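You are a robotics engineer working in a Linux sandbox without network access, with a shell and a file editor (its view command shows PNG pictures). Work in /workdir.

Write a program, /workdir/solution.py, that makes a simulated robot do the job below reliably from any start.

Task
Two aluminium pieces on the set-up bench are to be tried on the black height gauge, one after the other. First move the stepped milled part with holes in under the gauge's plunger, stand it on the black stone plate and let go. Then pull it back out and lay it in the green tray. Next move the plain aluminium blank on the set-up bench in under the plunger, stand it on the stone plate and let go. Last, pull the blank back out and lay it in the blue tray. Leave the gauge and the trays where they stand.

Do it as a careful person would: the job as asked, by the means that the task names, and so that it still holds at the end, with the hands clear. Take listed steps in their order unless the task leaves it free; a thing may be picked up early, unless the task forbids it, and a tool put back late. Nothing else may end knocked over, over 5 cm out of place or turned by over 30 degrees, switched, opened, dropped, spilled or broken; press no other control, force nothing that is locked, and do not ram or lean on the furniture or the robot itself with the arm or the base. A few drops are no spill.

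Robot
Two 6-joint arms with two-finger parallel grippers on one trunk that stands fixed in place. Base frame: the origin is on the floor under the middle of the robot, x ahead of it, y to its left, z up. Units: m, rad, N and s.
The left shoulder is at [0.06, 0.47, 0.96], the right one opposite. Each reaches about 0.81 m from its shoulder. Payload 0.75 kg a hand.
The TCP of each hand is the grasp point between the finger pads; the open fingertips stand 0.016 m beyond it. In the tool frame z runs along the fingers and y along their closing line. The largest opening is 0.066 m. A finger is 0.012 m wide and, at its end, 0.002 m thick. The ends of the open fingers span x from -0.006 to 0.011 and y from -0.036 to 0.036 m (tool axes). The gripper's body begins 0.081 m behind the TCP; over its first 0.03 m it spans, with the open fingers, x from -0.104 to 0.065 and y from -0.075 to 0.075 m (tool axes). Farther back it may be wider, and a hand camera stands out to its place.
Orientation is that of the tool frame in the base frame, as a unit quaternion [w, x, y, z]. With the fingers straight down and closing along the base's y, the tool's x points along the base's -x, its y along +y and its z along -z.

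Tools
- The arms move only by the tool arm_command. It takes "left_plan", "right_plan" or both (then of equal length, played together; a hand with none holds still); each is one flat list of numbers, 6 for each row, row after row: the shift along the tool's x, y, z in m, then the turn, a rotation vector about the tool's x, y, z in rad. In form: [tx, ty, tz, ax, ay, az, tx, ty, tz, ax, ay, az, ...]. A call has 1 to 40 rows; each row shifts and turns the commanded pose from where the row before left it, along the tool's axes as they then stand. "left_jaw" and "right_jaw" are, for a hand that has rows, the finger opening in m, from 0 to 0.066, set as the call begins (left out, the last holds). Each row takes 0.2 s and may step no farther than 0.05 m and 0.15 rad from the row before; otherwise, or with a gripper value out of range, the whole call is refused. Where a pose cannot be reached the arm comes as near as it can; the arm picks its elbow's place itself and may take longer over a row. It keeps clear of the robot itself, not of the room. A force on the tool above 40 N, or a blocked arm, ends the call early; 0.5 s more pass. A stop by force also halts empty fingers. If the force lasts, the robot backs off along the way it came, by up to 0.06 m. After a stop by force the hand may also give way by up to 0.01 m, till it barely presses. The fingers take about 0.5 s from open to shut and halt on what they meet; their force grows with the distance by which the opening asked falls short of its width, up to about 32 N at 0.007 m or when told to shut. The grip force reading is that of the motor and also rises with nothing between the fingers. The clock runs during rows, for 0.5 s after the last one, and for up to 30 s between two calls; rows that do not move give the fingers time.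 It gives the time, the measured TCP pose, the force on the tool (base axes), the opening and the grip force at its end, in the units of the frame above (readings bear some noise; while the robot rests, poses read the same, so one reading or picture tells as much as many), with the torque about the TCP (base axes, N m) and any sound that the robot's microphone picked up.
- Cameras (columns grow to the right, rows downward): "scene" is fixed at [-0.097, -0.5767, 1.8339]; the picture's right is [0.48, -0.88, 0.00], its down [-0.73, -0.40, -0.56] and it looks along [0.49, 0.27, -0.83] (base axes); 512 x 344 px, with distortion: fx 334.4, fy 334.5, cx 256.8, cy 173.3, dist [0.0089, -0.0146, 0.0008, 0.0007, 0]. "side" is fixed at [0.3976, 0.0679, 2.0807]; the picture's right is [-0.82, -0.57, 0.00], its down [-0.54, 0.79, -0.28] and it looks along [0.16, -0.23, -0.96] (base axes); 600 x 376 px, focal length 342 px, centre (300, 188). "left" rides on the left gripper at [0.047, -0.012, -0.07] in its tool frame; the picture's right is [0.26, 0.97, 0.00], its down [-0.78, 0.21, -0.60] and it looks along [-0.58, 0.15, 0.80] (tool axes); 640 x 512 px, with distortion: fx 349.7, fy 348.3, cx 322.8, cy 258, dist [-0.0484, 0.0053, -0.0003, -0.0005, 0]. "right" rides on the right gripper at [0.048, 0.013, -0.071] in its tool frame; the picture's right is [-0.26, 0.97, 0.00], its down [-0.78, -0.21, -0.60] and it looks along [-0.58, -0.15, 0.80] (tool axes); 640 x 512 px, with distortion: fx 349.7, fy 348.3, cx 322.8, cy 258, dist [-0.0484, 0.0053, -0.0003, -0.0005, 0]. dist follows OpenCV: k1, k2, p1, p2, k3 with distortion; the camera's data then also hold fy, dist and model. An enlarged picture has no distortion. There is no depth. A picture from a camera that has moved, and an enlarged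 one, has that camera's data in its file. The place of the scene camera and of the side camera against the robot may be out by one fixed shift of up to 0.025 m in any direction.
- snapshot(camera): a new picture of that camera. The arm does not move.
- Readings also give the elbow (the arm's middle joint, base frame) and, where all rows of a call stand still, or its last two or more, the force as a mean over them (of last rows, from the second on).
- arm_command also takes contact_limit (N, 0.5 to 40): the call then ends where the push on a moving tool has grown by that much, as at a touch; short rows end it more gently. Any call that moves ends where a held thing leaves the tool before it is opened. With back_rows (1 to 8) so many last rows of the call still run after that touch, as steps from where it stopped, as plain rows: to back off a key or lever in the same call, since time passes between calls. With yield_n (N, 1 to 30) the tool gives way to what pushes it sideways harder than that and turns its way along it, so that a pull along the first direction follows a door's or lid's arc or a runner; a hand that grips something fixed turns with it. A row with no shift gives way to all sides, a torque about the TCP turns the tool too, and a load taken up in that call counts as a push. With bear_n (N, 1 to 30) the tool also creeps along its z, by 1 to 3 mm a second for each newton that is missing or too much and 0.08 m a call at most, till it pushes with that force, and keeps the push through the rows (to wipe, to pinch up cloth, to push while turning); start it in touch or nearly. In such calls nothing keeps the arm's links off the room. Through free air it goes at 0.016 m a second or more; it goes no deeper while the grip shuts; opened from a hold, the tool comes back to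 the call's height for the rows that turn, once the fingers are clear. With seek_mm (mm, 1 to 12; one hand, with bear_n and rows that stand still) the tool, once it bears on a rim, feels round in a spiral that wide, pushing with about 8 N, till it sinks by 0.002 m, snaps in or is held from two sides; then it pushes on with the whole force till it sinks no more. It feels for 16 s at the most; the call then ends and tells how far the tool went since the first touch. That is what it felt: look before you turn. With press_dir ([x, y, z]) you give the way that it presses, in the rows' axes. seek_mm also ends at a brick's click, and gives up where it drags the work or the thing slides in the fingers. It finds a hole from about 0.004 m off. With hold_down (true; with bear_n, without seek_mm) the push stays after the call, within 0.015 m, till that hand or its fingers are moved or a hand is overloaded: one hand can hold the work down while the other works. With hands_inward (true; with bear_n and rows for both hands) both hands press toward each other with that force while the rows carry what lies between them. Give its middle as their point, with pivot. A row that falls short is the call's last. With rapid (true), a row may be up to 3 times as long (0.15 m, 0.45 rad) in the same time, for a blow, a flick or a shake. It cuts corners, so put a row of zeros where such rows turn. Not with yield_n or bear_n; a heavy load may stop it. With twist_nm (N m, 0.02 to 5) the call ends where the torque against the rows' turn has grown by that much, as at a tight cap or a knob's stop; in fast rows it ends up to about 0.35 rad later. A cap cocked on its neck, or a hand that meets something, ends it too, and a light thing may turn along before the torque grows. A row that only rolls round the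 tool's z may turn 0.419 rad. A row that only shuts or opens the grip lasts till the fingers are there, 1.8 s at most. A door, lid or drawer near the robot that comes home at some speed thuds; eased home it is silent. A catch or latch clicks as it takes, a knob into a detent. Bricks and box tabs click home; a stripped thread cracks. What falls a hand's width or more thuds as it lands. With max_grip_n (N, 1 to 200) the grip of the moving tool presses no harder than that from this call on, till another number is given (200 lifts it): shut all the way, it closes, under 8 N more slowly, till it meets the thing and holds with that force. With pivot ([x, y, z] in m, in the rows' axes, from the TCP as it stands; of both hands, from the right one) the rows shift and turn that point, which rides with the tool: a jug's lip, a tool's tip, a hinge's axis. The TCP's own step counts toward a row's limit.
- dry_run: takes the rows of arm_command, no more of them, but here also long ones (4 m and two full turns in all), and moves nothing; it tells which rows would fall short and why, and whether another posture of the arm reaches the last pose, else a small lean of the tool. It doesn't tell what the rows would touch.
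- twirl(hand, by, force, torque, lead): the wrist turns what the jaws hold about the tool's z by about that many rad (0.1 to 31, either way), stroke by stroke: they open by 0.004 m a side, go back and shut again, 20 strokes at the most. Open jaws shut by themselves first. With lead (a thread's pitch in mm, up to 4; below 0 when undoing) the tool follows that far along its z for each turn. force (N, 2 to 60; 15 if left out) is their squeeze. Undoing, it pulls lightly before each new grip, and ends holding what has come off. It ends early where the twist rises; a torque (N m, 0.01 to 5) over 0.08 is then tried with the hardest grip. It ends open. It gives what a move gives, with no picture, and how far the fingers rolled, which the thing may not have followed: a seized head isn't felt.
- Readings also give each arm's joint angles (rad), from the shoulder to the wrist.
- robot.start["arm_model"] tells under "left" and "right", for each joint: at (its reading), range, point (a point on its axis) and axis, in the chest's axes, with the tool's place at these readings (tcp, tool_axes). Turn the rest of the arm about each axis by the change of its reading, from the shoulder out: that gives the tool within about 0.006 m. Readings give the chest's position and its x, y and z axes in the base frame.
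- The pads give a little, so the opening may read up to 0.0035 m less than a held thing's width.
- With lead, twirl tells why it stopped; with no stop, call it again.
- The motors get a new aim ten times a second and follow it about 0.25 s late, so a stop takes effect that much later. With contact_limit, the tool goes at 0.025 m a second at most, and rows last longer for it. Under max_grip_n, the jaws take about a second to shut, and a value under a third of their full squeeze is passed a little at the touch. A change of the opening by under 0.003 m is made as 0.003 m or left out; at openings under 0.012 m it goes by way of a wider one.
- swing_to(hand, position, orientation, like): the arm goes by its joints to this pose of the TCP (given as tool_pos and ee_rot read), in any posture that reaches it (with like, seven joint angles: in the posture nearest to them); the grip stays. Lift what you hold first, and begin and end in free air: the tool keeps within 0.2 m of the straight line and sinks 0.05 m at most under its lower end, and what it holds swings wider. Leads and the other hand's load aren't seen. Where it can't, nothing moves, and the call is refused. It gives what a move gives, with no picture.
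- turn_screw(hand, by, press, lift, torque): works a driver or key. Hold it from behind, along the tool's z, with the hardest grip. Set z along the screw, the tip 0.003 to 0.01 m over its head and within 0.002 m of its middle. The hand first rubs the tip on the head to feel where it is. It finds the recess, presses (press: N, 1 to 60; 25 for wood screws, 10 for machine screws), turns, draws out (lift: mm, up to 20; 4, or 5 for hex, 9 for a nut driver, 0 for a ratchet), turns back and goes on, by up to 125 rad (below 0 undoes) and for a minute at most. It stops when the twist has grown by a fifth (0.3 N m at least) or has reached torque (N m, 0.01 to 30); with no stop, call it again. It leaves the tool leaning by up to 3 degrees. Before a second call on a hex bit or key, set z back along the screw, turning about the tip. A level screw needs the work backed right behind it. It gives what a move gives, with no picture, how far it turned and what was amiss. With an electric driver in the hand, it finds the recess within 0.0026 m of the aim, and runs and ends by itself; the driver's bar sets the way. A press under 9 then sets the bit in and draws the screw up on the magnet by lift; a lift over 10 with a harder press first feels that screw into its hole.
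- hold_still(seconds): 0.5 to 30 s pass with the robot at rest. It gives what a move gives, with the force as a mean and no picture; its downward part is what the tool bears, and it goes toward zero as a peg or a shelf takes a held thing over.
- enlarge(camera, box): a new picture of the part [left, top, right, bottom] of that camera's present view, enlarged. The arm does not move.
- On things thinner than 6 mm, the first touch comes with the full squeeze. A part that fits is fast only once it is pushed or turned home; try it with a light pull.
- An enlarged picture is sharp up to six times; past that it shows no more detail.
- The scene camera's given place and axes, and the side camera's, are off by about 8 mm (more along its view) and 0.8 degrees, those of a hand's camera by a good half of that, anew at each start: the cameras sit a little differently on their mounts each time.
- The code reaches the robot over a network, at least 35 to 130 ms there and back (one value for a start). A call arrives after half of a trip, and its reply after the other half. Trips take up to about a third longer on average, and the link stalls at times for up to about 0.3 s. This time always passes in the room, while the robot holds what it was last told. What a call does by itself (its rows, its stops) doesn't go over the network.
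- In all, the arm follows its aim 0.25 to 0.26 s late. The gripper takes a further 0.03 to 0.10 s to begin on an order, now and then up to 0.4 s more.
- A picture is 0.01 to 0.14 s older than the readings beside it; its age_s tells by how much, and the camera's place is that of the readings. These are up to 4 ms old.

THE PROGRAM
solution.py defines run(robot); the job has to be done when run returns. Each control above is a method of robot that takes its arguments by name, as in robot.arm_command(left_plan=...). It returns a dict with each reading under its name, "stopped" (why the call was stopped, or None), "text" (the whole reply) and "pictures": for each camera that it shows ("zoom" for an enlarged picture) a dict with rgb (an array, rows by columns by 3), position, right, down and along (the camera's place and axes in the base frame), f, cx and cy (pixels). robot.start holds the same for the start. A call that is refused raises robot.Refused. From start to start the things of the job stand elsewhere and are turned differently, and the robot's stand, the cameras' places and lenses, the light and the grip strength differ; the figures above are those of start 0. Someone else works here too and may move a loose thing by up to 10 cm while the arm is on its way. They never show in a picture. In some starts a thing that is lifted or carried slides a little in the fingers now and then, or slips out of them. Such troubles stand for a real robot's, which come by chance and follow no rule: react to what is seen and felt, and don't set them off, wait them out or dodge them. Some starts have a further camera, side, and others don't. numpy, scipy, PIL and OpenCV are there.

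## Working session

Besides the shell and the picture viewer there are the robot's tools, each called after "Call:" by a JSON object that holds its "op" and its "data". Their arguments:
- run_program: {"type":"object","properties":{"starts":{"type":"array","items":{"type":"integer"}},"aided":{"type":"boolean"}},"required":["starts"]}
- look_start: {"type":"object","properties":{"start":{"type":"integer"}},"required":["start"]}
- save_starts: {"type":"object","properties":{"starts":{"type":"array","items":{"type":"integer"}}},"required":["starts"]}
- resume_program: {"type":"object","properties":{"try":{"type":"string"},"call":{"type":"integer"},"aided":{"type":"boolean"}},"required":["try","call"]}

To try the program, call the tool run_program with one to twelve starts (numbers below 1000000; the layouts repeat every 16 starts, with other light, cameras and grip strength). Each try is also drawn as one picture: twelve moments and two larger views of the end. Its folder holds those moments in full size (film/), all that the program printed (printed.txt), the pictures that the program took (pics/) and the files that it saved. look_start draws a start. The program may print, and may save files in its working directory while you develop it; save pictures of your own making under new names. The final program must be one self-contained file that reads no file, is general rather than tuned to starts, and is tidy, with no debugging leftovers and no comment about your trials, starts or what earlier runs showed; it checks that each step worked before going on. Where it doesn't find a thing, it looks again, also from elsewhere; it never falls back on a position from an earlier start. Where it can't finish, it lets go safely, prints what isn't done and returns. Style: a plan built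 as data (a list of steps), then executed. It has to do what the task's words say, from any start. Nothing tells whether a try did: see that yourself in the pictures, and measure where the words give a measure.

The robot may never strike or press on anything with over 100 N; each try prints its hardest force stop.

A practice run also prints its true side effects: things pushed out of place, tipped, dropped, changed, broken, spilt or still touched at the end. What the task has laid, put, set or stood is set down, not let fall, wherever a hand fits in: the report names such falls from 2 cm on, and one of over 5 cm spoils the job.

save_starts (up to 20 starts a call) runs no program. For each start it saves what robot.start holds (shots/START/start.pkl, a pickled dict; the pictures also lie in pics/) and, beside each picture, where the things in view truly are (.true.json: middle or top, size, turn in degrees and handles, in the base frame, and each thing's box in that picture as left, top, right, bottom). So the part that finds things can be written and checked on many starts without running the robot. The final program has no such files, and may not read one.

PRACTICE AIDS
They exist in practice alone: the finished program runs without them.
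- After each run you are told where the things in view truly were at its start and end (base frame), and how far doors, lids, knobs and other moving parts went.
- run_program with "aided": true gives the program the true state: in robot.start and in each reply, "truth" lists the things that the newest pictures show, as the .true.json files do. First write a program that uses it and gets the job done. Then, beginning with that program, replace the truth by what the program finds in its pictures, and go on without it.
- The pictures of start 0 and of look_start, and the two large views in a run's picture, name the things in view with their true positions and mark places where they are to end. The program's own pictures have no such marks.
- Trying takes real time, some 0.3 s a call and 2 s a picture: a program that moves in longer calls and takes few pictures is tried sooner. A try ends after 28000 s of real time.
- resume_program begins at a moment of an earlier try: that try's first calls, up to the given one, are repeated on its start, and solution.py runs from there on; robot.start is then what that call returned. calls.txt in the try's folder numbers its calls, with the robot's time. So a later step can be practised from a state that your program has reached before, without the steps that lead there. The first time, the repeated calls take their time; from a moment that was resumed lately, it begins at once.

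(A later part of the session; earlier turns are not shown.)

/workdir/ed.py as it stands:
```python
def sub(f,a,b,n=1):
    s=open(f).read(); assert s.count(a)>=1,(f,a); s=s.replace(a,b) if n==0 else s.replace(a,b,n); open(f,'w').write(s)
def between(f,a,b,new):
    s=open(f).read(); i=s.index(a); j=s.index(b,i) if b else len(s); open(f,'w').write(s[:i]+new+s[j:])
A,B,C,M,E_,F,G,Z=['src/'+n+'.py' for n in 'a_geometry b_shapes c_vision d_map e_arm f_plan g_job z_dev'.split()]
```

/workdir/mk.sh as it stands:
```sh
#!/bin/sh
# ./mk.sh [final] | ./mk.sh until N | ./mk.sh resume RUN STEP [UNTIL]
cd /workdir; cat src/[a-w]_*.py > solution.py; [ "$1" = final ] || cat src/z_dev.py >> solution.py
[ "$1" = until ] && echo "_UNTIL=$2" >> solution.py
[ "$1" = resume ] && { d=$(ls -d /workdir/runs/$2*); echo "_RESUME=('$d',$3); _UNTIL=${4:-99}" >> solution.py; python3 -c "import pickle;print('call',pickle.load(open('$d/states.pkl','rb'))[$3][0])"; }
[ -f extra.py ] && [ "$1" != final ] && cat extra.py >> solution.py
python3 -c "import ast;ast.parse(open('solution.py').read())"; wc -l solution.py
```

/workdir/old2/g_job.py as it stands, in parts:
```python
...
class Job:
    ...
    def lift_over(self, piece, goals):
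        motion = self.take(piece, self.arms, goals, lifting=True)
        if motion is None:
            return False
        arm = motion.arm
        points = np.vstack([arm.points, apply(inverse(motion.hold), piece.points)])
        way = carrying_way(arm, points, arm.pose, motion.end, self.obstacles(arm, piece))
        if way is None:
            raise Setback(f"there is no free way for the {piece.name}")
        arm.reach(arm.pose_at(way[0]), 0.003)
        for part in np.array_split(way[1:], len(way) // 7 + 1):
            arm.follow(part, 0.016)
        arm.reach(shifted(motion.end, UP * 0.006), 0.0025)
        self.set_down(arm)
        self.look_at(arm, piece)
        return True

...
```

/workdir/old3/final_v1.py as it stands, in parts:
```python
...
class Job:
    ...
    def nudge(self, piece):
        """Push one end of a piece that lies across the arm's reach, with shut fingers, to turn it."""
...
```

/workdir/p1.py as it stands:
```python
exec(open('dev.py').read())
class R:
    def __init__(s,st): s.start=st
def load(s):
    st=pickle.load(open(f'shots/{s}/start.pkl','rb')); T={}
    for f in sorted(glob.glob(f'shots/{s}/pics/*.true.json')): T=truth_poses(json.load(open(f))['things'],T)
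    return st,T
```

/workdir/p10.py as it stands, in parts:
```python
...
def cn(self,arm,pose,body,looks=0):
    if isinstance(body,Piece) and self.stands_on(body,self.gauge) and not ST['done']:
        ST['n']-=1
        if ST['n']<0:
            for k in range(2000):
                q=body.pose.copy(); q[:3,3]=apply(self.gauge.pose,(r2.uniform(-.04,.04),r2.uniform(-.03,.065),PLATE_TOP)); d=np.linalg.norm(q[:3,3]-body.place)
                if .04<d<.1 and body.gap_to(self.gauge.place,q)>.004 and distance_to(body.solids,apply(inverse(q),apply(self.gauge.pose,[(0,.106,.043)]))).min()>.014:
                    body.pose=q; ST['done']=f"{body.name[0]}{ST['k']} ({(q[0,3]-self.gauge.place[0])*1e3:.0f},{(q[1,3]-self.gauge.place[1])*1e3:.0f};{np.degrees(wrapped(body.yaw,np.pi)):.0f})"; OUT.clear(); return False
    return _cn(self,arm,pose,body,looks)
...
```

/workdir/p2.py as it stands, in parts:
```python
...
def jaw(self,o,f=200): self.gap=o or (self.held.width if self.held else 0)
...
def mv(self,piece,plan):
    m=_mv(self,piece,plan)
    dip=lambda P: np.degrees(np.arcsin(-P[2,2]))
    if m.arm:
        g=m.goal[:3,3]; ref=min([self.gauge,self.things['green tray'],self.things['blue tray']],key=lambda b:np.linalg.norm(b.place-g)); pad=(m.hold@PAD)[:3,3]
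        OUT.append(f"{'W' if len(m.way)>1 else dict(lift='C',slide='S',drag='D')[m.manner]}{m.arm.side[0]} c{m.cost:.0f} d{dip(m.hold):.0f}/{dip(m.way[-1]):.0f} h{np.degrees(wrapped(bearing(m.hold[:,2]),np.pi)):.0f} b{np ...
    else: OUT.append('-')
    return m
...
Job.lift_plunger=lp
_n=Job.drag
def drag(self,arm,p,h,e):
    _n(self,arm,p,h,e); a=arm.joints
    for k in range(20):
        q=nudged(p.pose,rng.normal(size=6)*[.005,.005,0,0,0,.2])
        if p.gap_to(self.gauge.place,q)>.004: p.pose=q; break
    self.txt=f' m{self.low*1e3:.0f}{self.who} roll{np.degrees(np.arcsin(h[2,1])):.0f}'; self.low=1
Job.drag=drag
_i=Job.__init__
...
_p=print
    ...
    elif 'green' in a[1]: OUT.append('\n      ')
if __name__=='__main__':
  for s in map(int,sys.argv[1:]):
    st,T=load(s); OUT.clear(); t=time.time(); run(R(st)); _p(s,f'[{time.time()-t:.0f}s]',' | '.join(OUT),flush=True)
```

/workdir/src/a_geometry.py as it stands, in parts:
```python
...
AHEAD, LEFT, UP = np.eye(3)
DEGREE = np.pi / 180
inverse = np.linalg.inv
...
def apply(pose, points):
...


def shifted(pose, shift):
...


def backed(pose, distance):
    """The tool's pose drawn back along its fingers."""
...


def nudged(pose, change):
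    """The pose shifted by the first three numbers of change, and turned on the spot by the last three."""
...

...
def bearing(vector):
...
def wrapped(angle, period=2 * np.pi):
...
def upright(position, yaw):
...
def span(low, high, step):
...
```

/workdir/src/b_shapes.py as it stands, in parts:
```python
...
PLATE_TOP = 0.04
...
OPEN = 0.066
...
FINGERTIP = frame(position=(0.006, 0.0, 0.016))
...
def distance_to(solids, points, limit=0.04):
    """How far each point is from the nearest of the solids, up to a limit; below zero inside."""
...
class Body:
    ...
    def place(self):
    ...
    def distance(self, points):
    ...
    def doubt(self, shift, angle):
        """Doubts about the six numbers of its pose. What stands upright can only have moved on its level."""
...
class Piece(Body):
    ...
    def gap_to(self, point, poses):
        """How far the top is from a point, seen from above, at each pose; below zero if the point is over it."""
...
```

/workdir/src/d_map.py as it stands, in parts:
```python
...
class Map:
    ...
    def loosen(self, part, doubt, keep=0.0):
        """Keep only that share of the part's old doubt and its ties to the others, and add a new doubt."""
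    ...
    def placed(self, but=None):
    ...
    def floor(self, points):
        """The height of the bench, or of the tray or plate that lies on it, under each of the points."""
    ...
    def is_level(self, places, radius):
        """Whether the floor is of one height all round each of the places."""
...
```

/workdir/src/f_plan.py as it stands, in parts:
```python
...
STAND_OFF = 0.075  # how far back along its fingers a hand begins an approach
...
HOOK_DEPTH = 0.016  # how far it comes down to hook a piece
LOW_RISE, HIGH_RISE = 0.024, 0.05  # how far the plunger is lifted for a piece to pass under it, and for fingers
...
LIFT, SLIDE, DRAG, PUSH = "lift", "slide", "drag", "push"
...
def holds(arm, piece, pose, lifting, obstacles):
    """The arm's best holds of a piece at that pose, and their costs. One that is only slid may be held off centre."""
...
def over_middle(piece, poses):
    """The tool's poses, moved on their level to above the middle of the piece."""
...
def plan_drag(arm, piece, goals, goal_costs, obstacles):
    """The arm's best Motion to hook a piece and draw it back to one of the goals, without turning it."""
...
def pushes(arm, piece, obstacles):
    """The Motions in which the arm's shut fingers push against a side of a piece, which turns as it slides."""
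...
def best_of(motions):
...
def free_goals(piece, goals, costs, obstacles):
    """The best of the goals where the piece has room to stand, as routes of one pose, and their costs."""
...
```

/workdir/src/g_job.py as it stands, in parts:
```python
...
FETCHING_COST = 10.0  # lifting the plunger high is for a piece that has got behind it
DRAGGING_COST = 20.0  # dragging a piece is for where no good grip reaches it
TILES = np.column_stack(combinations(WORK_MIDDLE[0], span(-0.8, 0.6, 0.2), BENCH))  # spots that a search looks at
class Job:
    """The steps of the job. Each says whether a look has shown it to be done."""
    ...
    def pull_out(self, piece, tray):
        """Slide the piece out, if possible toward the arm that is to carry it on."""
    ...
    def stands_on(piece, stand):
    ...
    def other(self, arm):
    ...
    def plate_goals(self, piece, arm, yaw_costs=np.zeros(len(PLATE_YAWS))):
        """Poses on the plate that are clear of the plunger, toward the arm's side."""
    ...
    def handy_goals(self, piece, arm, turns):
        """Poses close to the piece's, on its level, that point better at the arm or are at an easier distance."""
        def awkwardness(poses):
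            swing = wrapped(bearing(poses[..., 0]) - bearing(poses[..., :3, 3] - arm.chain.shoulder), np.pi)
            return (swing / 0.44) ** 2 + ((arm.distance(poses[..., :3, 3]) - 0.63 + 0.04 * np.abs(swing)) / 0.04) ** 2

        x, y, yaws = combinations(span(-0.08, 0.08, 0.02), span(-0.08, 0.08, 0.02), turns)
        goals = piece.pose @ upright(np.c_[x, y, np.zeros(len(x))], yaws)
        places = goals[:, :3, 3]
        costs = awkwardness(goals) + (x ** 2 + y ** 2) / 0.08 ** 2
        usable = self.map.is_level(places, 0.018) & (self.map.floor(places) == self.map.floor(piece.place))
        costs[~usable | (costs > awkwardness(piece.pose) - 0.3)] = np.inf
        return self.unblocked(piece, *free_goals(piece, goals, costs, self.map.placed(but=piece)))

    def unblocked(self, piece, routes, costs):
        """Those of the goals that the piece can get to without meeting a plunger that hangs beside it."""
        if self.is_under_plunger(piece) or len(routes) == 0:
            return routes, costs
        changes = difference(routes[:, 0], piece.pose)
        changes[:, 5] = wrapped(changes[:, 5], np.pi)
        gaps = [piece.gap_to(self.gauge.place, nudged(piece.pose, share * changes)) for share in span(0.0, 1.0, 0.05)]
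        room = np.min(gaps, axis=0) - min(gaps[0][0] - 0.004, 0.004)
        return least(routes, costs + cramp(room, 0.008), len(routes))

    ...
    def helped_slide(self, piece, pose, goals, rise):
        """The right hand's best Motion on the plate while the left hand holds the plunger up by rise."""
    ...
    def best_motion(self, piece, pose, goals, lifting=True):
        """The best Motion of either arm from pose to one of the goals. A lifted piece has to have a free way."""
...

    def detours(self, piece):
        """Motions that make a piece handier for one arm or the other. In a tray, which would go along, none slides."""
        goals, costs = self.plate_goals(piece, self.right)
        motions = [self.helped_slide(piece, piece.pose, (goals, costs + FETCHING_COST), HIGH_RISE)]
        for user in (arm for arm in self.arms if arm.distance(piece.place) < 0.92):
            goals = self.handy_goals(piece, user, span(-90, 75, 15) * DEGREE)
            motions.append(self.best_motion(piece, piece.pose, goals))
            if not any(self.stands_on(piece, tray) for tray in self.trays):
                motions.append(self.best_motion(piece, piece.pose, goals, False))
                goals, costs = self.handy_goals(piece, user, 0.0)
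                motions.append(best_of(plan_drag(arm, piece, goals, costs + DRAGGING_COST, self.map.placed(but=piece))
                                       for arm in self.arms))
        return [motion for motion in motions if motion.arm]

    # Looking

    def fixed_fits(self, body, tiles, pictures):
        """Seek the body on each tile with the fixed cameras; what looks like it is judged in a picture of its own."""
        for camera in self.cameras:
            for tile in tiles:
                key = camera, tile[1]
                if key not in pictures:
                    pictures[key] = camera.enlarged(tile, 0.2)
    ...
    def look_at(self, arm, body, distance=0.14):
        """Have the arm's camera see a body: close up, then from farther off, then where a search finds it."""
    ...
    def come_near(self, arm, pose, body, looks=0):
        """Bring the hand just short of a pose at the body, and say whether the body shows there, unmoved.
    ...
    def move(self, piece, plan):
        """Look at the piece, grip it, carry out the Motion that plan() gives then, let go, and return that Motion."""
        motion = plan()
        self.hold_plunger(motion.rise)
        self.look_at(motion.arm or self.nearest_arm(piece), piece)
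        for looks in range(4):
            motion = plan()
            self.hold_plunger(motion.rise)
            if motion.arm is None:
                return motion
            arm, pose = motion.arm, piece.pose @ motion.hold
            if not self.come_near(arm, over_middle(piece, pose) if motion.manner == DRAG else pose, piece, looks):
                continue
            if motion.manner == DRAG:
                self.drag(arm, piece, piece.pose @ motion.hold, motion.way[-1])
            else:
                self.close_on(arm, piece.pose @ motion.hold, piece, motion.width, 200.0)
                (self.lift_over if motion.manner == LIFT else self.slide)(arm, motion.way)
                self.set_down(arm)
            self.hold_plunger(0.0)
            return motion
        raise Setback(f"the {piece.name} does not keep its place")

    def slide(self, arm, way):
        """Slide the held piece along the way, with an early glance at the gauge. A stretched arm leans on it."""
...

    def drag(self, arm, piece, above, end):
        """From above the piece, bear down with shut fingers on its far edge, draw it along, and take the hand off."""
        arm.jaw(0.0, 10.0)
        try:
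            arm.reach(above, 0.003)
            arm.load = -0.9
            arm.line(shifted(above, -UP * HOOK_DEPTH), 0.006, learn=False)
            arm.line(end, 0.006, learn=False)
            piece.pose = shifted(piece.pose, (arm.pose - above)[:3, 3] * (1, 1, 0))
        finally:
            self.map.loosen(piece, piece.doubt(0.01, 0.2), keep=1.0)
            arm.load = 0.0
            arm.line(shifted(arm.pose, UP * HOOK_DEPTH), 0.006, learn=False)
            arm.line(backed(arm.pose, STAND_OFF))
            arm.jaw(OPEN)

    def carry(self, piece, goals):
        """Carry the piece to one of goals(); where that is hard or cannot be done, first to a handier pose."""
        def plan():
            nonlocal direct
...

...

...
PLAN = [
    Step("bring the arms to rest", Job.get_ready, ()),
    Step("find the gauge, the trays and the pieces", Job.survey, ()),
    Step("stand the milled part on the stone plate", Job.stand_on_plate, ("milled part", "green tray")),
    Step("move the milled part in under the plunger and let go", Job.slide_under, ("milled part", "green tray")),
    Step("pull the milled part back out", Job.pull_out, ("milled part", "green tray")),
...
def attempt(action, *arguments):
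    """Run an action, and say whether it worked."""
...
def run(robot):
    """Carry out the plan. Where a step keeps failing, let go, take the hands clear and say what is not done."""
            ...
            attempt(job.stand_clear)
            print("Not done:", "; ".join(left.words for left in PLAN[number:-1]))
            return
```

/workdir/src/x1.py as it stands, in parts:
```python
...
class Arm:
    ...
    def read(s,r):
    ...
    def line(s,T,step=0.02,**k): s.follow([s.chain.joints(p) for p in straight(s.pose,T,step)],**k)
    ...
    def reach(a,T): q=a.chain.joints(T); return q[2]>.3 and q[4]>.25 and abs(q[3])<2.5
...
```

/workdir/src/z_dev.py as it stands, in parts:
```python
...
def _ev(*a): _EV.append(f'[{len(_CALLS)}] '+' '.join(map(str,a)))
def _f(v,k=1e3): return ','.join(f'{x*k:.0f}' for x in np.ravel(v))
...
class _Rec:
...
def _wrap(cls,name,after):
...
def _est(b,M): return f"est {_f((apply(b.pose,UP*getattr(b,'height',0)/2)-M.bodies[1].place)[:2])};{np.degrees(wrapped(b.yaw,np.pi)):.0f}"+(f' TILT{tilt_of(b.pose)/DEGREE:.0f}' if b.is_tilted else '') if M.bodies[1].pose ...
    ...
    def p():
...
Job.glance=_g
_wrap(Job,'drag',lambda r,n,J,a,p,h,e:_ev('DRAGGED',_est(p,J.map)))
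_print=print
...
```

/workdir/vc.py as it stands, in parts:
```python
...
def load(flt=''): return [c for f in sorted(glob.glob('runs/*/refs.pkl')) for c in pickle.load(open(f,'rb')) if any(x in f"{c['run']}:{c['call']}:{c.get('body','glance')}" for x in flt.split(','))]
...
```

```bash
cd /workdir && cat > e1.py <<'EOF'
from ed import *
between(G,'    def detours(self, piece):','    # Looking','''    def nudges(self, piece):
        """The best Motions of shut fingers that draw a piece nearer, or push it round to where a hand can grip it."""
        others, motions = self.map.placed(but=piece), []
        for arm in self.arms:
            motions += [plan_drag(arm, piece, *self.handy_goals(piece, user, 0.0), others) for user in self.arms]
            motions += pushes(arm, piece, others)
        motions = [motion for motion in motions if motion.arm]
        rated = []
        for motion in sorted(motions, key=lambda motion: motion.cost):
            goals, costs = self.nearby_goals(piece, motion.goal[None], np.zeros(1))
            if len(goals):
                grip = min(holds(arm, piece, motion.goal, False, others)[1].min(initial=np.inf) for arm in self.arms)
                extra = min(grip, 15.0) if motion.manner == DRAG else grip
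                rated.append(motion._replace(cost=motion.cost + costs[0] + extra + NUDGING_COST))
        return [motion for motion in sorted(rated, key=lambda motion: motion.cost)[:4] if np.isfinite(motion.cost)]

    def detours(self, piece):
        """Motions that make a piece handier for one arm or the other. In a tray, which would go along, none slides."""
        sliding = not any(self.stands_on(piece, tray) for tray in self.trays)
        goals, costs = self.plate_goals(piece, self.right)
        motions = [self.helped_slide(piece, piece.pose, (goals, costs + FETCHING_COST), HIGH_RISE)]
        for user in (arm for arm in self.arms if arm.distance(piece.place) < 0.92):
            goals = self.handy_goals(piece, user, span(-90, 75, 15) * DEGREE)
            motions += [self.best_motion(piece, piece.pose, goals, lifting) for lifting in (True, False)[:1 + sliding]]
        if sliding and best_of(motions).cost > NUDGING_COST:
            motions += self.nudges(piece)
        return [motion for motion in motions if motion.arm]

''')
between(G,'''        goals = piece.pose @ upright(np.c_[x, y, np.zeros(len(x))], yaws)
''','    def unblocked','''        goals = piece.pose @ upright(np.c_[x, y, np.zeros(len(x))], yaws)
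        costs = awkwardness(goals) + (x ** 2 + y ** 2) / 0.08 ** 2
        return self.nearby_goals(piece, goals, np.where(costs < awkwardness(piece.pose) - 0.3, costs, np.inf))

    def nearby_goals(self, piece, goals, costs):
        """Those of the goals on the piece's level where it stands firmly and to which it can slide."""
        places = goals[:, :3, 3]
        usable = self.map.is_level(places, 0.018) & (self.map.floor(places) == self.map.floor(piece.place))
        goals = free_goals(piece, goals, np.where(usable, costs, np.inf), self.map.placed(but=piece))
        return self.unblocked(piece, *goals)

''')
sub(G,'DRAGGING_COST = 20.0  # dragging a piece is for where no good grip reaches it','NUDGING_COST = 20.0  # dragging or pushing a piece is for where no good grip reaches it')
sub(G,'''            arm, pose = motion.arm, piece.pose @ motion.hold
            if not self.come_near(arm, over_middle(piece, pose) if motion.manner == DRAG else pose, piece, looks):
                continue
            if motion.manner == DRAG:
                self.drag(arm, piece, piece.pose @ motion.hold, motion.way[-1])
''','''            arm = motion.arm
            if not self.come_near(arm, piece.pose @ motion.hold, piece, looks):
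                continue
            if motion.manner in (DRAG, PUSH):
                self.nudge(arm, piece, motion)
''')
between(G,'    def drag(self, arm, piece, above, end):','    def carry(','''    def nudge(self, arm, piece, motion):
        """Take shut fingers along the way of the Motion, bearing down if they drag, and take the hand off."""
        way, dragging = piece.pose @ motion.way, motion.manner == DRAG
        arm.jaw(0.0, 10.0)
        try:
            arm.reach(way[0], 0.003)
            arm.load = -0.9 * dragging
            for pose in way[1:]:
                arm.line(pose, 0.006, learn=False)
            piece.pose = motion.goal
        finally:
            self.map.loosen(piece, piece.doubt(0.01, 0.3), keep=1.0)
            arm.load = 0.0
            if dragging:
                arm.line(shifted(arm.pose, UP * HOOK_DEPTH), 0.006, learn=False)
            arm.line(backed(arm.pose, STAND_OFF))
            arm.jaw(OPEN)

''')
sub(Z,"'W' if len(m.way)>1 else dict(lift='C',slide='S',drag='D')[m.manner]","'W' if len(m.way)>3 else dict(lift='C',slide='S',drag='D',push='U')[m.manner]")
sub(Z,"_wrap(Job,'drag',lambda r,n,J,a,p,h,e:","_wrap(Job,'nudge',lambda r,n,J,a,p,m:")
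sub('p2.py',"'W' if len(m.way)>1 else dict(lift='C',slide='S',drag='D')[m.manner]","'W' if len(m.way)>3 else dict(lift='C',slide='S',drag='D',push='U')[m.manner]")
sub('p2.py',"""_n=Job.drag
def drag(self,arm,p,h,e):
    _n(self,arm,p,h,e); a=arm.joints
""","""_n=Job.nudge
def drag(self,arm,p,m):
    h=m.hold; _n(self,arm,p,m); a=arm.joints; under=p.gap_to(self.gauge.place,p.pose)<0
""")
sub('p2.py',"if p.gap_to(self.gauge.place,q)>.004: p.pose=q; break","if p.gap_to(self.gauge.place,q)>.004 or under and p.gap_to(self.gauge.place,q)<0: p.pose=q; break")
sub('p2.py',"Job.drag=drag","Job.nudge=drag")
EOF
python3 e1.py && ./mk.sh && cat dev.py | head -20 && cat > p21.py <<'EOF'
# p21.py seed count : mock runs of one piece that gets shifted on the plate (anywhere free, also under a held plunger)
exec(open('p2.py').read().split("if __name__")[0])
_cn=Job.come_near; ST={}
def cn(self,arm,pose,body,looks=0):
    if isinstance(body,Piece) and self.stands_on(body,self.gauge) and not ST['done']:
        ST['n']-=1
        if ST['n']<0:
            for k in range(2000):
                q=nudged(body.pose,np.r_[0,0,0,0,0,r2.normal()*.06]); q[:3,3]=apply(self.gauge.pose,(r2.uniform(-.03,.03),r2.uniform(-.02,.058),PLATE_TOP)); d=np.linalg.norm(q[:3,3]-body.place)
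                if .03<d<.1 and (self.rise or body.gap_to(self.gauge.place,q)>.004) and distance_to(body.solids,apply(inverse(q),apply(self.gauge.pose,[(0,.106,.043)]))).min()>.014:
                    body.pose=q; ST['done']=f"{body.name[0]}{ST['k']} ({(q[0,3]-self.gauge.place[0])*1e3:.0f},{(q[1,3]-self.gauge.place[1])*1e3:.0f};{np.degrees(wrapped(body.yaw,np.pi)):.0f})"; OUT.clear(); return False
    return _cn(self,arm,pose,body,looks)
Job.come_near=cn
FULL=list(PLAN); import re
LS=[int(a) for a in sys.argv[3].split(',')] if len(sys.argv)>3 else list(range(16))
for seed in range(int(sys.argv[1]),int(sys.argv[1])+int(sys.argv[2])):
    r2=np.random.default_rng(seed); L=LS[seed%len(LS)]; k=r2.choice([0,0,0,1,2]); m=r2.random()<.6; ST.update(n=k,k=k,done=None)
    PLAN[:]=FULL[:2]+(FULL[2:6] if m else FULL[6:10])+FULL[10:]
    st,T=load(L); OUT.clear(); t=time.time(); run(R(st))
    txt=re.sub(r' d-?\d+/-?\d+ h-?\d+ b\d+| e[\d./]+ p[\d.]+| m\d+\w+| roll-?\d+','',' | '.join(OUT)).replace('\n','')
    _p(seed,'L%d'%L,ST['done'],'FAIL' if 'Not done' in txt else 'ok',f'[{time.time()-t:.0f}s]',txt[:190],flush=True)
EOF
(timeout 560 python3 p21.py 0 16 6,7,8,9 > o1.txt 2>&1 & timeout 560 python3 p21.py 16 16 6,7,8,9 > o2.txt 2>&1; wait); cat o1.txt o2.txt | head -40
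```

```text
2140 solution.py
import pickle,glob,time,json,sys
for f in sorted(glob.glob('src/[a-w]_*.py')): exec(compile(open(f).read(),f,'exec'))
np.set_printoptions(precision=1,suppress=True,linewidth=200)
D=np.radians
turn_z=lambda a: turn(UP,a)
def truth_poses(tr,T=None):
    T={} if T is None else T
    for t in tr or []:
        n=t['name']
        if n in('milled part','aluminium blank'): T[n.split()[-1] if n[0]=='a' else 'milled']=frame(turn_z(D(t['yaw']+90)),t['centre'][:2]+[t['foot_top_z'][0]])
        elif n=='gauge plate': T['gauge']=frame(turn_z(D(t['yaw']+90)),t['top'][:2]+[.85])
        elif 'tray' in n and 'top' in t and n.split()[0] in('blue','green'): T[n.split()[0]]=frame(turn_z(D(t['yaw'])),t['top'][:2]+[.85])
    return T
def bodies(T):
    B=dict(milled=milled_part(),blank=blank(),gauge=Gauge(),blue=Tray('blue',2),green=Tray('green',1))
    for k in B: B[k].pose=T.get(k)
    return B
def overlay(view,camera,items,text='',k=1,flip=False,gamma=.7):
    im=(255*(np.clip(view.image[:,:,::-1],0,255)/255)**gamma).astype(np.uint8); im[view.free<.5]=im[view.free<.5]//2+np.uint8([0,0,50])
    im=cv2.resize(im,None,fx=k,fy=k,interpolation=cv2.INTER_CUBIC)
0 L6 m2 (-29,43;61) ok [10s] Cl c2 (0,0;-65) |       
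1 L7 b0 (-28,39;32) ok [17s] Wl c46 (-17,-5;15) | Sl c7 (-60,-50;15) | Cl c9 (-44,50;-30)
2 L8 m2 (-11,52;70) ok [41s] Ul c26 (-2,44;81) | Ul c24 (14,45;-81) | Dl c39 (-47,39;86) | Cl c1 (0,0;-46) |       
3 L9 m2 (-23,11;65) ok [11s] Cl c2 (0,0;-69) |       
4 L6 m1 (-25,27;56) ok [9s] Sl c2 (-44,38;45) | Cl c1 (0,0;55) |       
5 L7 b1 (-4,56;25) ok [17s] Sl c1 (-44,38;22) | Cl c8 (-44,50;-30)
6 L8 m0 (10,6;59) ok [27s] - | Ul c24 (-5,-13;74) | Sr c16 (-52,22;67) | Cl c1 (0,0;-61) |       
7 L9 b2 (-30,44;20) ok [23s] P50 | Sr c28 (-52,-42;15) | Cr c8 (44,25;15)
8 L6 b1 (17,48;48) ok [38s] Ul c35 (27,70;24) | Sl c25 (-47,51;-4) | Sl c19 (-54,-24;11) | Cr c16 (44,25;15)
9 L7 m0 (-30,45;-27) ok [26s] Wl c23 (-12,3;-15) | Sl c1 (-44,46;-15) | Cl c0 (0,0;30) |       
10 L8 m1 (11,46;67) ok [20s] Dl c43 (-52,50;67) | Cl c1 (0,0;-61) |       
11 L9 m0 (-28,-8;64) ok [16s] Sr c7 (-5,-11;65) | Sr c5 (-52,22;67) | Cl c1 (0,0;-69) |       
12 L6 b1 (27,52;57) FAIL [67s] - | - | Setback: the blank lies where no hand can carry it from | - | Setback: the blank lies where no hand can carry it from | - | Setback: the blank lies where no hand can carry it from | 
13 L7 b2 (-28,27;19) ok [28s] Cl c8 (-44,50;-30)
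14 L8 m0 (4,38;64) ok [39s] - | Dl c46 (-40,38;64) | Cl c10 (-52,-42;60) | P24 | Sr c6 (-3,-5;65) | Sl c7 (-44,38;75) | Cl c1 (0,0;-61) |       
15 L9 b2 (-27,25;16) ok [28s] P50 | Sr c27 (-52,-42;15) | Cr c6 (44,25;15)
16 L6 m0 (-9,28;64) ok [17s] - | Cl c19 (-60,-50;67) | P24 | Sr c11 (-12,-14;50) | Sr c5 (-52,22;60) | Cl c1 (0,0;-65) |       
17 L7 m1 (7,37;-11) ok [18s] Sl c2 (-44,46;-15) | Cl c0 (0,0;30) |       
18 L8 b2 (-28,38;28) ok [15s] P50 | Sr c16 (-52,-42;22) | Cr c5 (44,25;15)
19 L9 b0 (-26,4;28) ok [8s] Sr c6 (-5,-3;25) | Sr c5 (-52,-42;22) | Cr c5 (44,25;15)
20 L6 m2 (-24,57;57) ok [17s] Ul c24 (-5,42;77) | Cl c2 (0,0;-65) |       
21 L7 b0 (-25,29;26) ok [17s] Wl c46 (-17,-5;15) | Sl c7 (-60,-50;7) | Cl c8 (-44,50;-30)
22 L8 m1 (21,45;59) ok [15s] Dl c51 (-51,42;59) | Cl c1 (0,0;-61) |       
23 L9 b0 (-23,31;21) ok [10s] Sr c18 (-5,-3;25) | Sr c5 (-52,-42;22) | Cr c5 (44,25;15)
24 L6 m0 (0,24;51) ok [32s] - | Ul c27 (-29,3;81) | Cl c17 (-60,-50;67) | P24 | Sr c11 (-12,-14;50) | Sr c5 (-52,22;52) | Cl c1 (0,0;55) |       
25 L7 m0 (-8,-20;-31) ok [22s] Wl c29 (0,0;-15) | Sl c1 (-44,46;-15) | Cl c0 (0,0;30) |       
26 L8 m2 (13,43;73) ok [18s] Dl c42 (-50,42;73) | Cl c1 (0,0;-76) |       
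27 L9 m0 (-29,-4;58) ok [14s] Sr c8 (-5,-11;65) | Sr c5 (-52,22;67) | Cl c1 (0,0;-69) |       
28 L6 b1 (23,54;59) FAIL [68s] - | - | Setback: the blank lies where no hand can carry it from | - | Setback: the blank lies where no hand can carry it from | - | Setback: the blank lies where no hand can carry it from | 
29 L7 m2 (29,47;-16) ok [49s] Ul c35 (21,25;5) | Sl c10 (-26,39;-7) | Cl c0 (0,0;30) |       
30 L8 m0 (6,41;57) ok [40s] - | Dl c48 (-56,57;57) | Cl c10 (-52,-42;60) | P24 | Sr c6 (-3,-5;65) | Sl c7 (-44,38;75) | Cl c1 (0,0;-61) |       
31 L9 m0 (-27,-6;61) ok [15s] Sr c7 (-5,-11;65) | Sr c4 (-52,22;67) | Cl c1 (0,0;-69) |       
```

```bash
cd /workdir; cat > push.py <<'EOF'
_po=PLAN[4].action
def _pushy(J,piece,tray):
    if not hasattr(piece,'pushed'):
        piece.pushed=1
        for k in range(2):
            def plan():
                ms=[m for m in J.nudges(piece) if m.manner==PUSH]
                m=best_of(ms)
                if m.arm: _ev('  from',_est(piece,J.map),'roll %.0f dip %.0f head %.0f'%(np.degrees(np.arctan2(m.hold[2,1],-m.hold[2,0])),np.degrees(np.arcsin(-m.hold[2,2])),np.degrees(bearing((piece.pose@m.hold)[:,2]))),'tip',_f(apply(m.way[0]@FINGERTIP,np.zeros(3))),'travel',_f((m.way[1]-m.way[0])[:3,3]))
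                return m
            def go():
                m=J.move(piece,plan)
                if m.arm: J.look_at(m.arm,piece)
            attempt(go)
    return Job.pull_out(J,piece,tray)
_nd=Job.nudges; _ps=pushes
def pushes(arm,piece,obstacles):
    for m in _ps(arm,piece,obstacles):
        turning=abs(wrapped(bearing(m.goal[:,0])-piece.yaw))
        yield m._replace(cost=m.cost+(8*(turning<.35)-10 if getattr(piece,'pushed',0) else 0))
for _i in (4,8): PLAN[_i]=PLAN[_i]._replace(action=_pushy)
EOF
cp push.py extra.py; ./mk.sh; rm extra.py; (nohup python3 p21.py 32 64 6,7,8,9 > o1.txt 2>&1 &) ; (nohup python3 p21.py 100 64 0,1,2,3,4,5,10,11,12,13,14,15 > o2.txt 2>&1 &)
```

```text
2161 solution.py
```

Call:
{"op": "run_program", "data": {"starts": [22,24,39,57], "aided": true}}

```text
start 22: the program ran to its end; ended at 1181 s after 353 calls; force stops 0; side effects: none; picture: runs/043_start22/film.png
truly, at the start (base frame, m): milled part middle [0.66, -0.198, 0.873], turned 180.0 degrees; gauge plate top [0.67, 0.077, 0.89], turned -90.0 degrees; green parts tray top [0.647, 0.454, 0.854], turned 175.0 degrees; aluminium blank middle [0.606, -0.421, 0.87], turned 2.0 degrees; blue blank tray top [0.69, -0.148, 0.854], turned -90.0 degrees; vise clamp switch middle [0.008, -0.591, 1.19], turned to -45.0 degrees (shut -45.0, open 45.0); gauge plunger middle [0.67, 0.077, 1.081], slid to -0.0 (shut 0.0, open 0.07); main switch middle [0.008, -0.591, 1.285], turned to 45.0 degrees (shut -45.0, open 45.0); gauge data button middle [0.67, 0.059, 1.044], slid to -0.0 (shut 0.0, open 0.002); height gauge middle [0.67, 0.112, 0.995], turned -90.0 degrees
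truly, at the end (base frame, m): milled part middle [0.64, 0.453, 0.873], turned 115.0 degrees; gauge plate top [0.671, 0.076, 0.89], turned -90.0 degrees; green parts tray top [0.647, 0.454, 0.854], turned 175.0 degrees; aluminium blank middle [0.644, -0.126, 0.874], turned -108.0 degrees; blue blank tray top [0.69, -0.148, 0.854], turned -90.0 degrees; vise clamp switch middle [0.008, -0.591, 1.19], turned to -45.0 degrees (shut -45.0, open 45.0); green parts tray middle [0.647, 0.454, 0.861], turned 175.0 degrees; main switch middle [0.008, -0.591, 1.285], turned to 45.0 degrees (shut -45.0, open 45.0)
truly, parts that move: vise clamp switch turns from -45 (shut) to 45 (open) degrees: -45 at the start, -45 to -45 on the way, -45 at the end; gauge plunger slides from 0 (shut) to 70 (open) mm: -0 at the start, -0 to 23.3 on the way, -0 at the end; main switch turns from -45 (shut) to 45 (open) degrees: 45 at the start, 45 to 45 on the way, 45 at the end; gauge data button slides from 0 (shut) to 2 (open) mm: -0 at the start, -0 to -0 on the way, -0 at the end; bench vise right jaw slides from 0 (shut) to 6 (open) mm: 0 at the start, 0 to 0 on the way, 0 at the end; bench vise left jaw slides from 0 (shut) to 6 (open) mm: 0 at the start, 0 to 0 on the way, 0 at the end; bench vise lever turns from -35 (shut) to 35 (open) degrees: 35 at the start, 35 to 35 on the way, 35 at the end

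start 24: the program ran to its end; ended at 1683 s after 505 calls; force stops 0; side effects: none; picture: runs/043_start24/film.png
truly, at the start (base frame, m): milled part middle [0.638, -0.2, 0.873], turned -180.0 degrees; gauge plate top [0.648, 0.075, 0.89], turned -90.0 degrees; green parts tray top [0.64, 0.417, 0.854], turned 104.0 degrees; aluminium blank middle [0.636, -0.46, 0.87], turned 66.0 degrees; blue blank tray top [0.668, -0.15, 0.854], turned -90.0 degrees; start button middle [-0.025, -0.648, 1.105], slid to -0.0 (shut 0.0, open 0.004); gauge plunger middle [0.648, 0.075, 1.081], slid to -0.0 (shut 0.0, open 0.07); gauge data button middle [0.648, 0.057, 1.044], slid to -0.0 (shut 0.0, open 0.002); vise clamp switch middle [-0.042, -0.641, 1.19], turned to -45.0 degrees (shut -45.0, open 45.0); stop button middle [-0.095, -0.648, 1.105], slid to -0.0 (shut 0.0, open 0.004); emergency stop button middle [-0.095, -0.628, 1.02], slid to 0.0 (shut 0.0, open 0.008); height gauge middle [0.648, 0.11, 0.995], turned -90.0 degrees; main switch middle [-0.042, -0.641, 1.285], turned to 45.0 degrees (shut -45.0, open 45.0)
truly, at the end (base frame, m): milled part middle [0.645, 0.414, 0.873], turned 89.0 degrees; gauge plate top [0.647, 0.075, 0.89], turned -90.0 degrees; green parts tray top [0.642, 0.416, 0.854], turned 104.0 degrees; aluminium blank middle [0.668, -0.126, 0.874], turned 154.0 degrees; blue blank tray top [0.668, -0.15, 0.854], turned -90.0 degrees; green parts tray middle [0.642, 0.416, 0.861], turned 104.0 degrees; start button middle [-0.025, -0.648, 1.105], slid to -0.0 (shut 0.0, open 0.004); vise clamp switch middle [-0.042, -0.641, 1.19], turned to -45.0 degrees (shut -45.0, open 45.0)
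truly, parts that move: start button slides from 0 (shut) to 4 (open) mm: -0 at the start, -0 to -0 on the way, -0 at the end; gauge plunger slides from 0 (shut) to 70 (open) mm: -0 at the start, -0 to 60.9 on the way, -0 at the end; gauge data button slides from 0 (shut) to 2 (open) mm: -0 at the start, -0 to -0 on the way, -0 at the end; vise clamp switch turns from -45 (shut) to 45 (open) degrees: -45 at the start, -45 to -45 on the way, -45 at the end; stop button slides from 0 (shut) to 4 (open) mm: -0 at the start, -0 to -0 on the way, -0 at the end; emergency stop button slides from 0 (shut) to 8 (open) mm: 0 at the start, 0 to 0 on the way, 0 at the end; main switch turns from -45 (shut) to 45 (open) degrees: 45 at the start, 45 to 45 on the way, 45 at the end; bench vise right jaw slides from 0 (shut) to 6 (open) mm: 0 at the start, 0 to 0 on the way, 0 at the end
Setback: the left arm was held up: stopped in row 9 (left hand): the held thing left the tool; the commanded pose is now the measured one
Setback: the milled part is not to be found
Setback: the milled part is not to be found

start 39: the program ran to its end; ended at 1243 s after 363 calls; force stops 0; side effects: none; picture: runs/043_start39/film.png
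truly, at the start (base frame, m): milled part middle [0.628, -0.15, 0.873], turned -180.0 degrees; gauge plate top [0.638, 0.125, 0.89], turned -90.0 degrees; green parts tray top [0.658, 0.42, 0.854], turned -90.0 degrees; aluminium blank middle [0.675, -0.326, 0.87], turned 22.0 degrees; blue blank tray top [0.658, -0.1, 0.854], turned -90.0 degrees; gauge plunger middle [0.638, 0.125, 1.081], slid to -0.0 (shut 0.0, open 0.07); gauge data button middle [0.638, 0.107, 1.044], slid to -0.0 (shut 0.0, open 0.002); height gauge middle [0.638, 0.16, 0.995], turned -90.0 degrees
truly, at the end (base frame, m): milled part middle [0.659, 0.423, 0.873], turned -60.0 degrees; gauge plate top [0.638, 0.125, 0.89], turned -90.0 degrees; green parts tray top [0.658, 0.42, 0.854], turned -90.0 degrees; aluminium blank middle [0.612, -0.054, 0.874], turned 60.0 degrees; blue blank tray top [0.658, -0.1, 0.854], turned -90.0 degrees; green parts tray middle [0.658, 0.42, 0.861], turned -90.0 degrees; gauge plunger middle [0.638, 0.125, 1.081], slid to -0.0 (shut 0.0, open 0.07)
truly, parts that move: gauge plunger slides from 0 (shut) to 70 (open) mm: -0 at the start, -0 to 28.1 on the way, -0 at the end; gauge data button slides from 0 (shut) to 2 (open) mm: -0 at the start, -0 to -0 on the way, -0 at the end; bench vise right jaw slides from 0 (shut) to 6 (open) mm: 0 at the start, 0 to 0 on the way, 0 at the end; bench vise left jaw slides from 0 (shut) to 6 (open) mm: 0 at the start, 0 to 0 on the way, 0 at the end; bench vise lever turns from -35 (shut) to 35 (open) degrees: 35 at the start, 35 to 35 on the way, 35 at the end

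start 57: the program ran to its end; ended at 1318 s after 373 calls; force stops 0; side effects: none; picture: runs/043_start57/film.png
truly, at the start (base frame, m): milled part middle [0.644, -0.2, 0.873], turned 180.0 degrees; gauge plate top [0.654, 0.075, 0.89], turned -90.0 degrees; green parts tray top [0.609, 0.405, 0.854], turned 81.0 degrees; aluminium blank middle [0.665, -0.463, 0.87], turned 53.0 degrees; blue blank tray top [0.674, -0.15, 0.854], turned -90.0 degrees; vise clamp switch middle [-0.042, -0.64, 1.19], turned to -45.0 degrees (shut -45.0, open 45.0); gauge plunger middle [0.654, 0.075, 1.081], slid to -0.0 (shut 0.0, open 0.07); gauge data button middle [0.654, 0.057, 1.044], slid to -0.0 (shut 0.0, open 0.002); emergency stop button middle [-0.095, -0.628, 1.02], slid to 0.0 (shut 0.0, open 0.008); main switch middle [-0.042, -0.64, 1.285], turned to 45.0 degrees (shut -45.0, open 45.0); height gauge middle [0.654, 0.11, 0.995], turned -90.0 degrees
truly, at the end (base frame, m): milled part middle [0.612, 0.41, 0.873], turned -158.0 degrees; gauge plate top [0.655, 0.074, 0.89], turned -90.0 degrees; green parts tray top [0.609, 0.405, 0.854], turned 81.0 degrees; aluminium blank middle [0.679, -0.124, 0.874], turned 156.0 degrees; blue blank tray top [0.674, -0.15, 0.854], turned -90.0 degrees; green parts tray middle [0.609, 0.405, 0.861], turned 81.0 degrees; start button middle [-0.025, -0.648, 1.105], slid to -0.0 (shut 0.0, open 0.004); vise clamp switch middle [-0.042, -0.64, 1.19], turned to -45.0 degrees (shut -45.0, open 45.0)
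truly, parts that move: vise clamp switch turns from -45 (shut) to 45 (open) degrees: -45 at the start, -45 to -45 on the way, -45 at the end; gauge plunger slides from 0 (shut) to 70 (open) mm: -0 at the start, -0 to 46.7 on the way, -0 at the end; gauge data button slides from 0 (shut) to 2 (open) mm: -0 at the start, -0 to -0 on the way, -0 at the end; emergency stop button slides from 0 (shut) to 8 (open) mm: 0 at the start, 0 to 0 on the way, 0 at the end; main switch turns from -45 (shut) to 45 (open) degrees: 45 at the start, 45 to 45 on the way, 45 at the end; bench vise right jaw slides from 0 (shut) to 6 (open) mm: 0 at the start, 0 to 0 on the way, 0 at the end; bench vise lever turns from -35 (shut) to 35 (open) degrees: 35 at the start, 35 to 35 on the way, 35 at the end; bench vise left jaw slides from 0 (shut) to 6 (open) mm: 0 at the start, 0 to 0 on the way, 0 at the end
```

```bash
cd /workdir && for s in 22 39 57; do echo "== $s"; grep -E "PLAN.* U|from|DRAGGED|see . (milled|blank)|Setback|STOP" runs/043_start$s/ev.txt | grep -B3 -A1 DRAGGED | cut -c1-150; done | head -80
```

```text
== 22
[114]   from est -9,-22;47 roll 0 dip 20 head 30 tip 21,25,25 travel 15,-56,0
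[114] PLAN milled Ur P0 c17 d20/20 h-17 b35 ga(-40,-4;15)
[118]   see r milled q0.61 jump -0,-0,-1 est -9,-21;47 true -9,-20;49 z0.890 tilt0 plunger 0.008
[125] DRAGGED est -40,-4;15
[127]   see r milled q0.61 jump 24,-33,1 est -22,-7;27 true -20,-6;27 z0.890 tilt0 plunger 0.008
--
[131]   from est -20,-6;28 roll 0 dip 20 head 50 tip 21,25,25 travel 6,-57,0
[131] PLAN milled Ur P0 c15 d20/20 h23 b37 ga(-37,26;-3)
[136]   see r milled q0.73 jump -2,0,-1 est -21,-6;27 true -20,-6;27 z0.890 tilt0 plunger 0.008
[143] DRAGGED est -37,26;-3
[145]   see r milled q0.69 jump 22,-22,0 est -28,18;6 true -26,19;4 z0.890 tilt0 
--
[275]   from est -4,-14;54 roll 0 dip 20 head -1 tip 51,-19,27 travel -71,-30,0
[275] PLAN blank Ul P0 c17 d20/20 h-55 b58 ga(13,18;8)
[279]   see l blank q0.85 jump 3,-1,1 est -5,-12;54 true -5,-11;54 z0.890 tilt0 plunger 0.01
[287] DRAGGED est 13,18;8
[289]   see l blank q0.67 jump -52,-49,0 est 7,3;38 true 9,4;37 z0.890 tilt0 plunger 0.01
--
[291]   see l blank q0.68 jump 1,-0,-0 est 9,4;38 true 9,4;37 z0.890 tilt0 plunger 0.01
[291] PLAN blank Ul P0 c18 d20/20 h-37 b59 ga(27,19;14)
[294]   see l blank q0.78 jump 1,-2,1 est 9,4;38 true 9,4;37 z0.890 tilt0 plunger 0.01
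[299] DRAGGED est 27,19;14
[301]   see l blank q0.63 jump -9,-18,0 est 29,13;21 true 29,13;20 z0.890 tilt0 plunger 0.01
== 39
[87]   from est -8,1;-15 roll 0 dip 36 head -2 tip 21,-25,25 travel -3,54,0
[87] PLAN milled Ul P0 c10 d36/36 h13 b34 ga(-9,-35;12)
[90]   see l milled q0.70 jump -0,-0,0 est -8,1;-15 true -7,1;-16 z0.890 tilt0 plunger 0.008
[95] DRAGGED est -9,-35;12
[97]   see l milled q0.59 jump 8,3,0 est -2,-32;11 true -2,-31;11 z0.890 tilt0 
--
[99]   from est -2,-33;11 roll 0 dip 20 head -5 tip 10,-25,25 travel 1,21,-0
[99] PLAN milled Ul P0 c19 d20/20 h-16 b30 ga(1,-44;16)
[102]   see l milled q0.64 jump 1,-0,0 est -2,-33;11 true -2,-31;11 z0.890 tilt0 
[107] DRAGGED est 1,-44;16
[109]   see l milled q0.64 jump -3,-2,-0 est 3,-42;19 true 2,-40;19 z0.890 tilt0 
--
[274]   from est -9,-11;36 roll -0 dip 20 head 1 tip -51,19,27 travel 44,17,0
[274] PLAN blank Ul P0 c11 d20/20 h-35 b59 ga(10,4;12)
[277]   see l blank q0.70 jump -1,-1,1 est -9,-10;36 true -12,-9;35 z0.890 tilt0 plunger 0.01
[282] DRAGGED est 10,4;12
[284]   see l blank q0.67 jump 6,6,-0 est 10,4;17 true 9,4;16 z0.890 tilt0 plunger 0.01
--
[286]   from est 10,4;17 roll -0 dip 20 head 12 tip -30,-36,27 travel 8,57,0
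[286] PLAN blank Ul P0 c15 d20/20 h-5 b50 ga(17,39;-12)
[289]   see l blank q0.68 jump -1,-0,0 est 10,4;17 true 9,4;16 z0.890 tilt0 plunger 0.01
[297] DRAGGED est 17,39;-12
[299]   see l blank q0.80 jump -1,-0,1 est 16,34;-15 true 15,34;-16 z0.890 tilt0 
== 57
[117]   from est -6,-12;66 roll -30 dip 20 head -4 tip -39,-10,25 travel 50,-13,-0
[117] PLAN milled Ul P0 c12 d20/20 h-70 b41 ga(-23,-44;88)
[120]   see l milled q0.45 jump -2,0,-0 est -7,-12;66 true -5,-12;65 z0.890 tilt0 plunger 0.008
[125] DRAGGED est -23,-44;88
[127]   see l milled q0.65 jump 69,-20,1 est -7,-15;67 true -5,-14;66 z0.890 tilt0 plunger 0.008
--
[139]   from est -6,-14;67 roll -30 dip 20 head -5 tip 39,11,25 travel -50,13,-0
[139] PLAN milled Ul P0 c12 d20/20 h-71 b41 ga(-22,-47;89)
[142]   see l milled q0.43 jump 1,-0,-0 est -7,-15;67 true -5,-14;66 z0.890 tilt0 plunger 0.008
[147] DRAGGED est -22,-47;89
[149]   see l milled q0.74 jump -51,22,1 est -8,-24;74 true -7,-24;73 z0.890 tilt0 plunger 0.008
--
[268]   from est -5,-4;26 roll 0 dip 20 head 8 tip -51,19,27 travel 44,17,0
[268] PLAN blank Ul P0 c11 d20/20 h-18 b59 ga(17,7;1)
[274]   see l blank q0.76 jump -0,1,-0 est -4,-4;26 true -5,-4;25 z0.890 tilt0 plunger 0.01
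[279] DRAGGED est 16,8;1
[281]   see l blank q0.67 jump 3,13,1 est 19,4;8 true 17,4;7 z0.890 tilt0 plunger 0.01
--
[283]   from est 19,4;8 roll 30 dip 20 head -4 tip -30,36,27 travel -6,-74,0
[283] PLAN blank Ul P0 c16 d20/20 h-12 b50 ga(29,-30;54)
[286]   see l blank q0.64 jump 1,1,-1 est 19,4;8 true 17,4;7 z0.890 tilt0 plunger 0.01
[292] DRAGGED est 29,-30;54
[294]   see l blank q0.54 jump -20,1,1 est 38,-27;48 true 36,-27;45 z0.890 tilt0 
```

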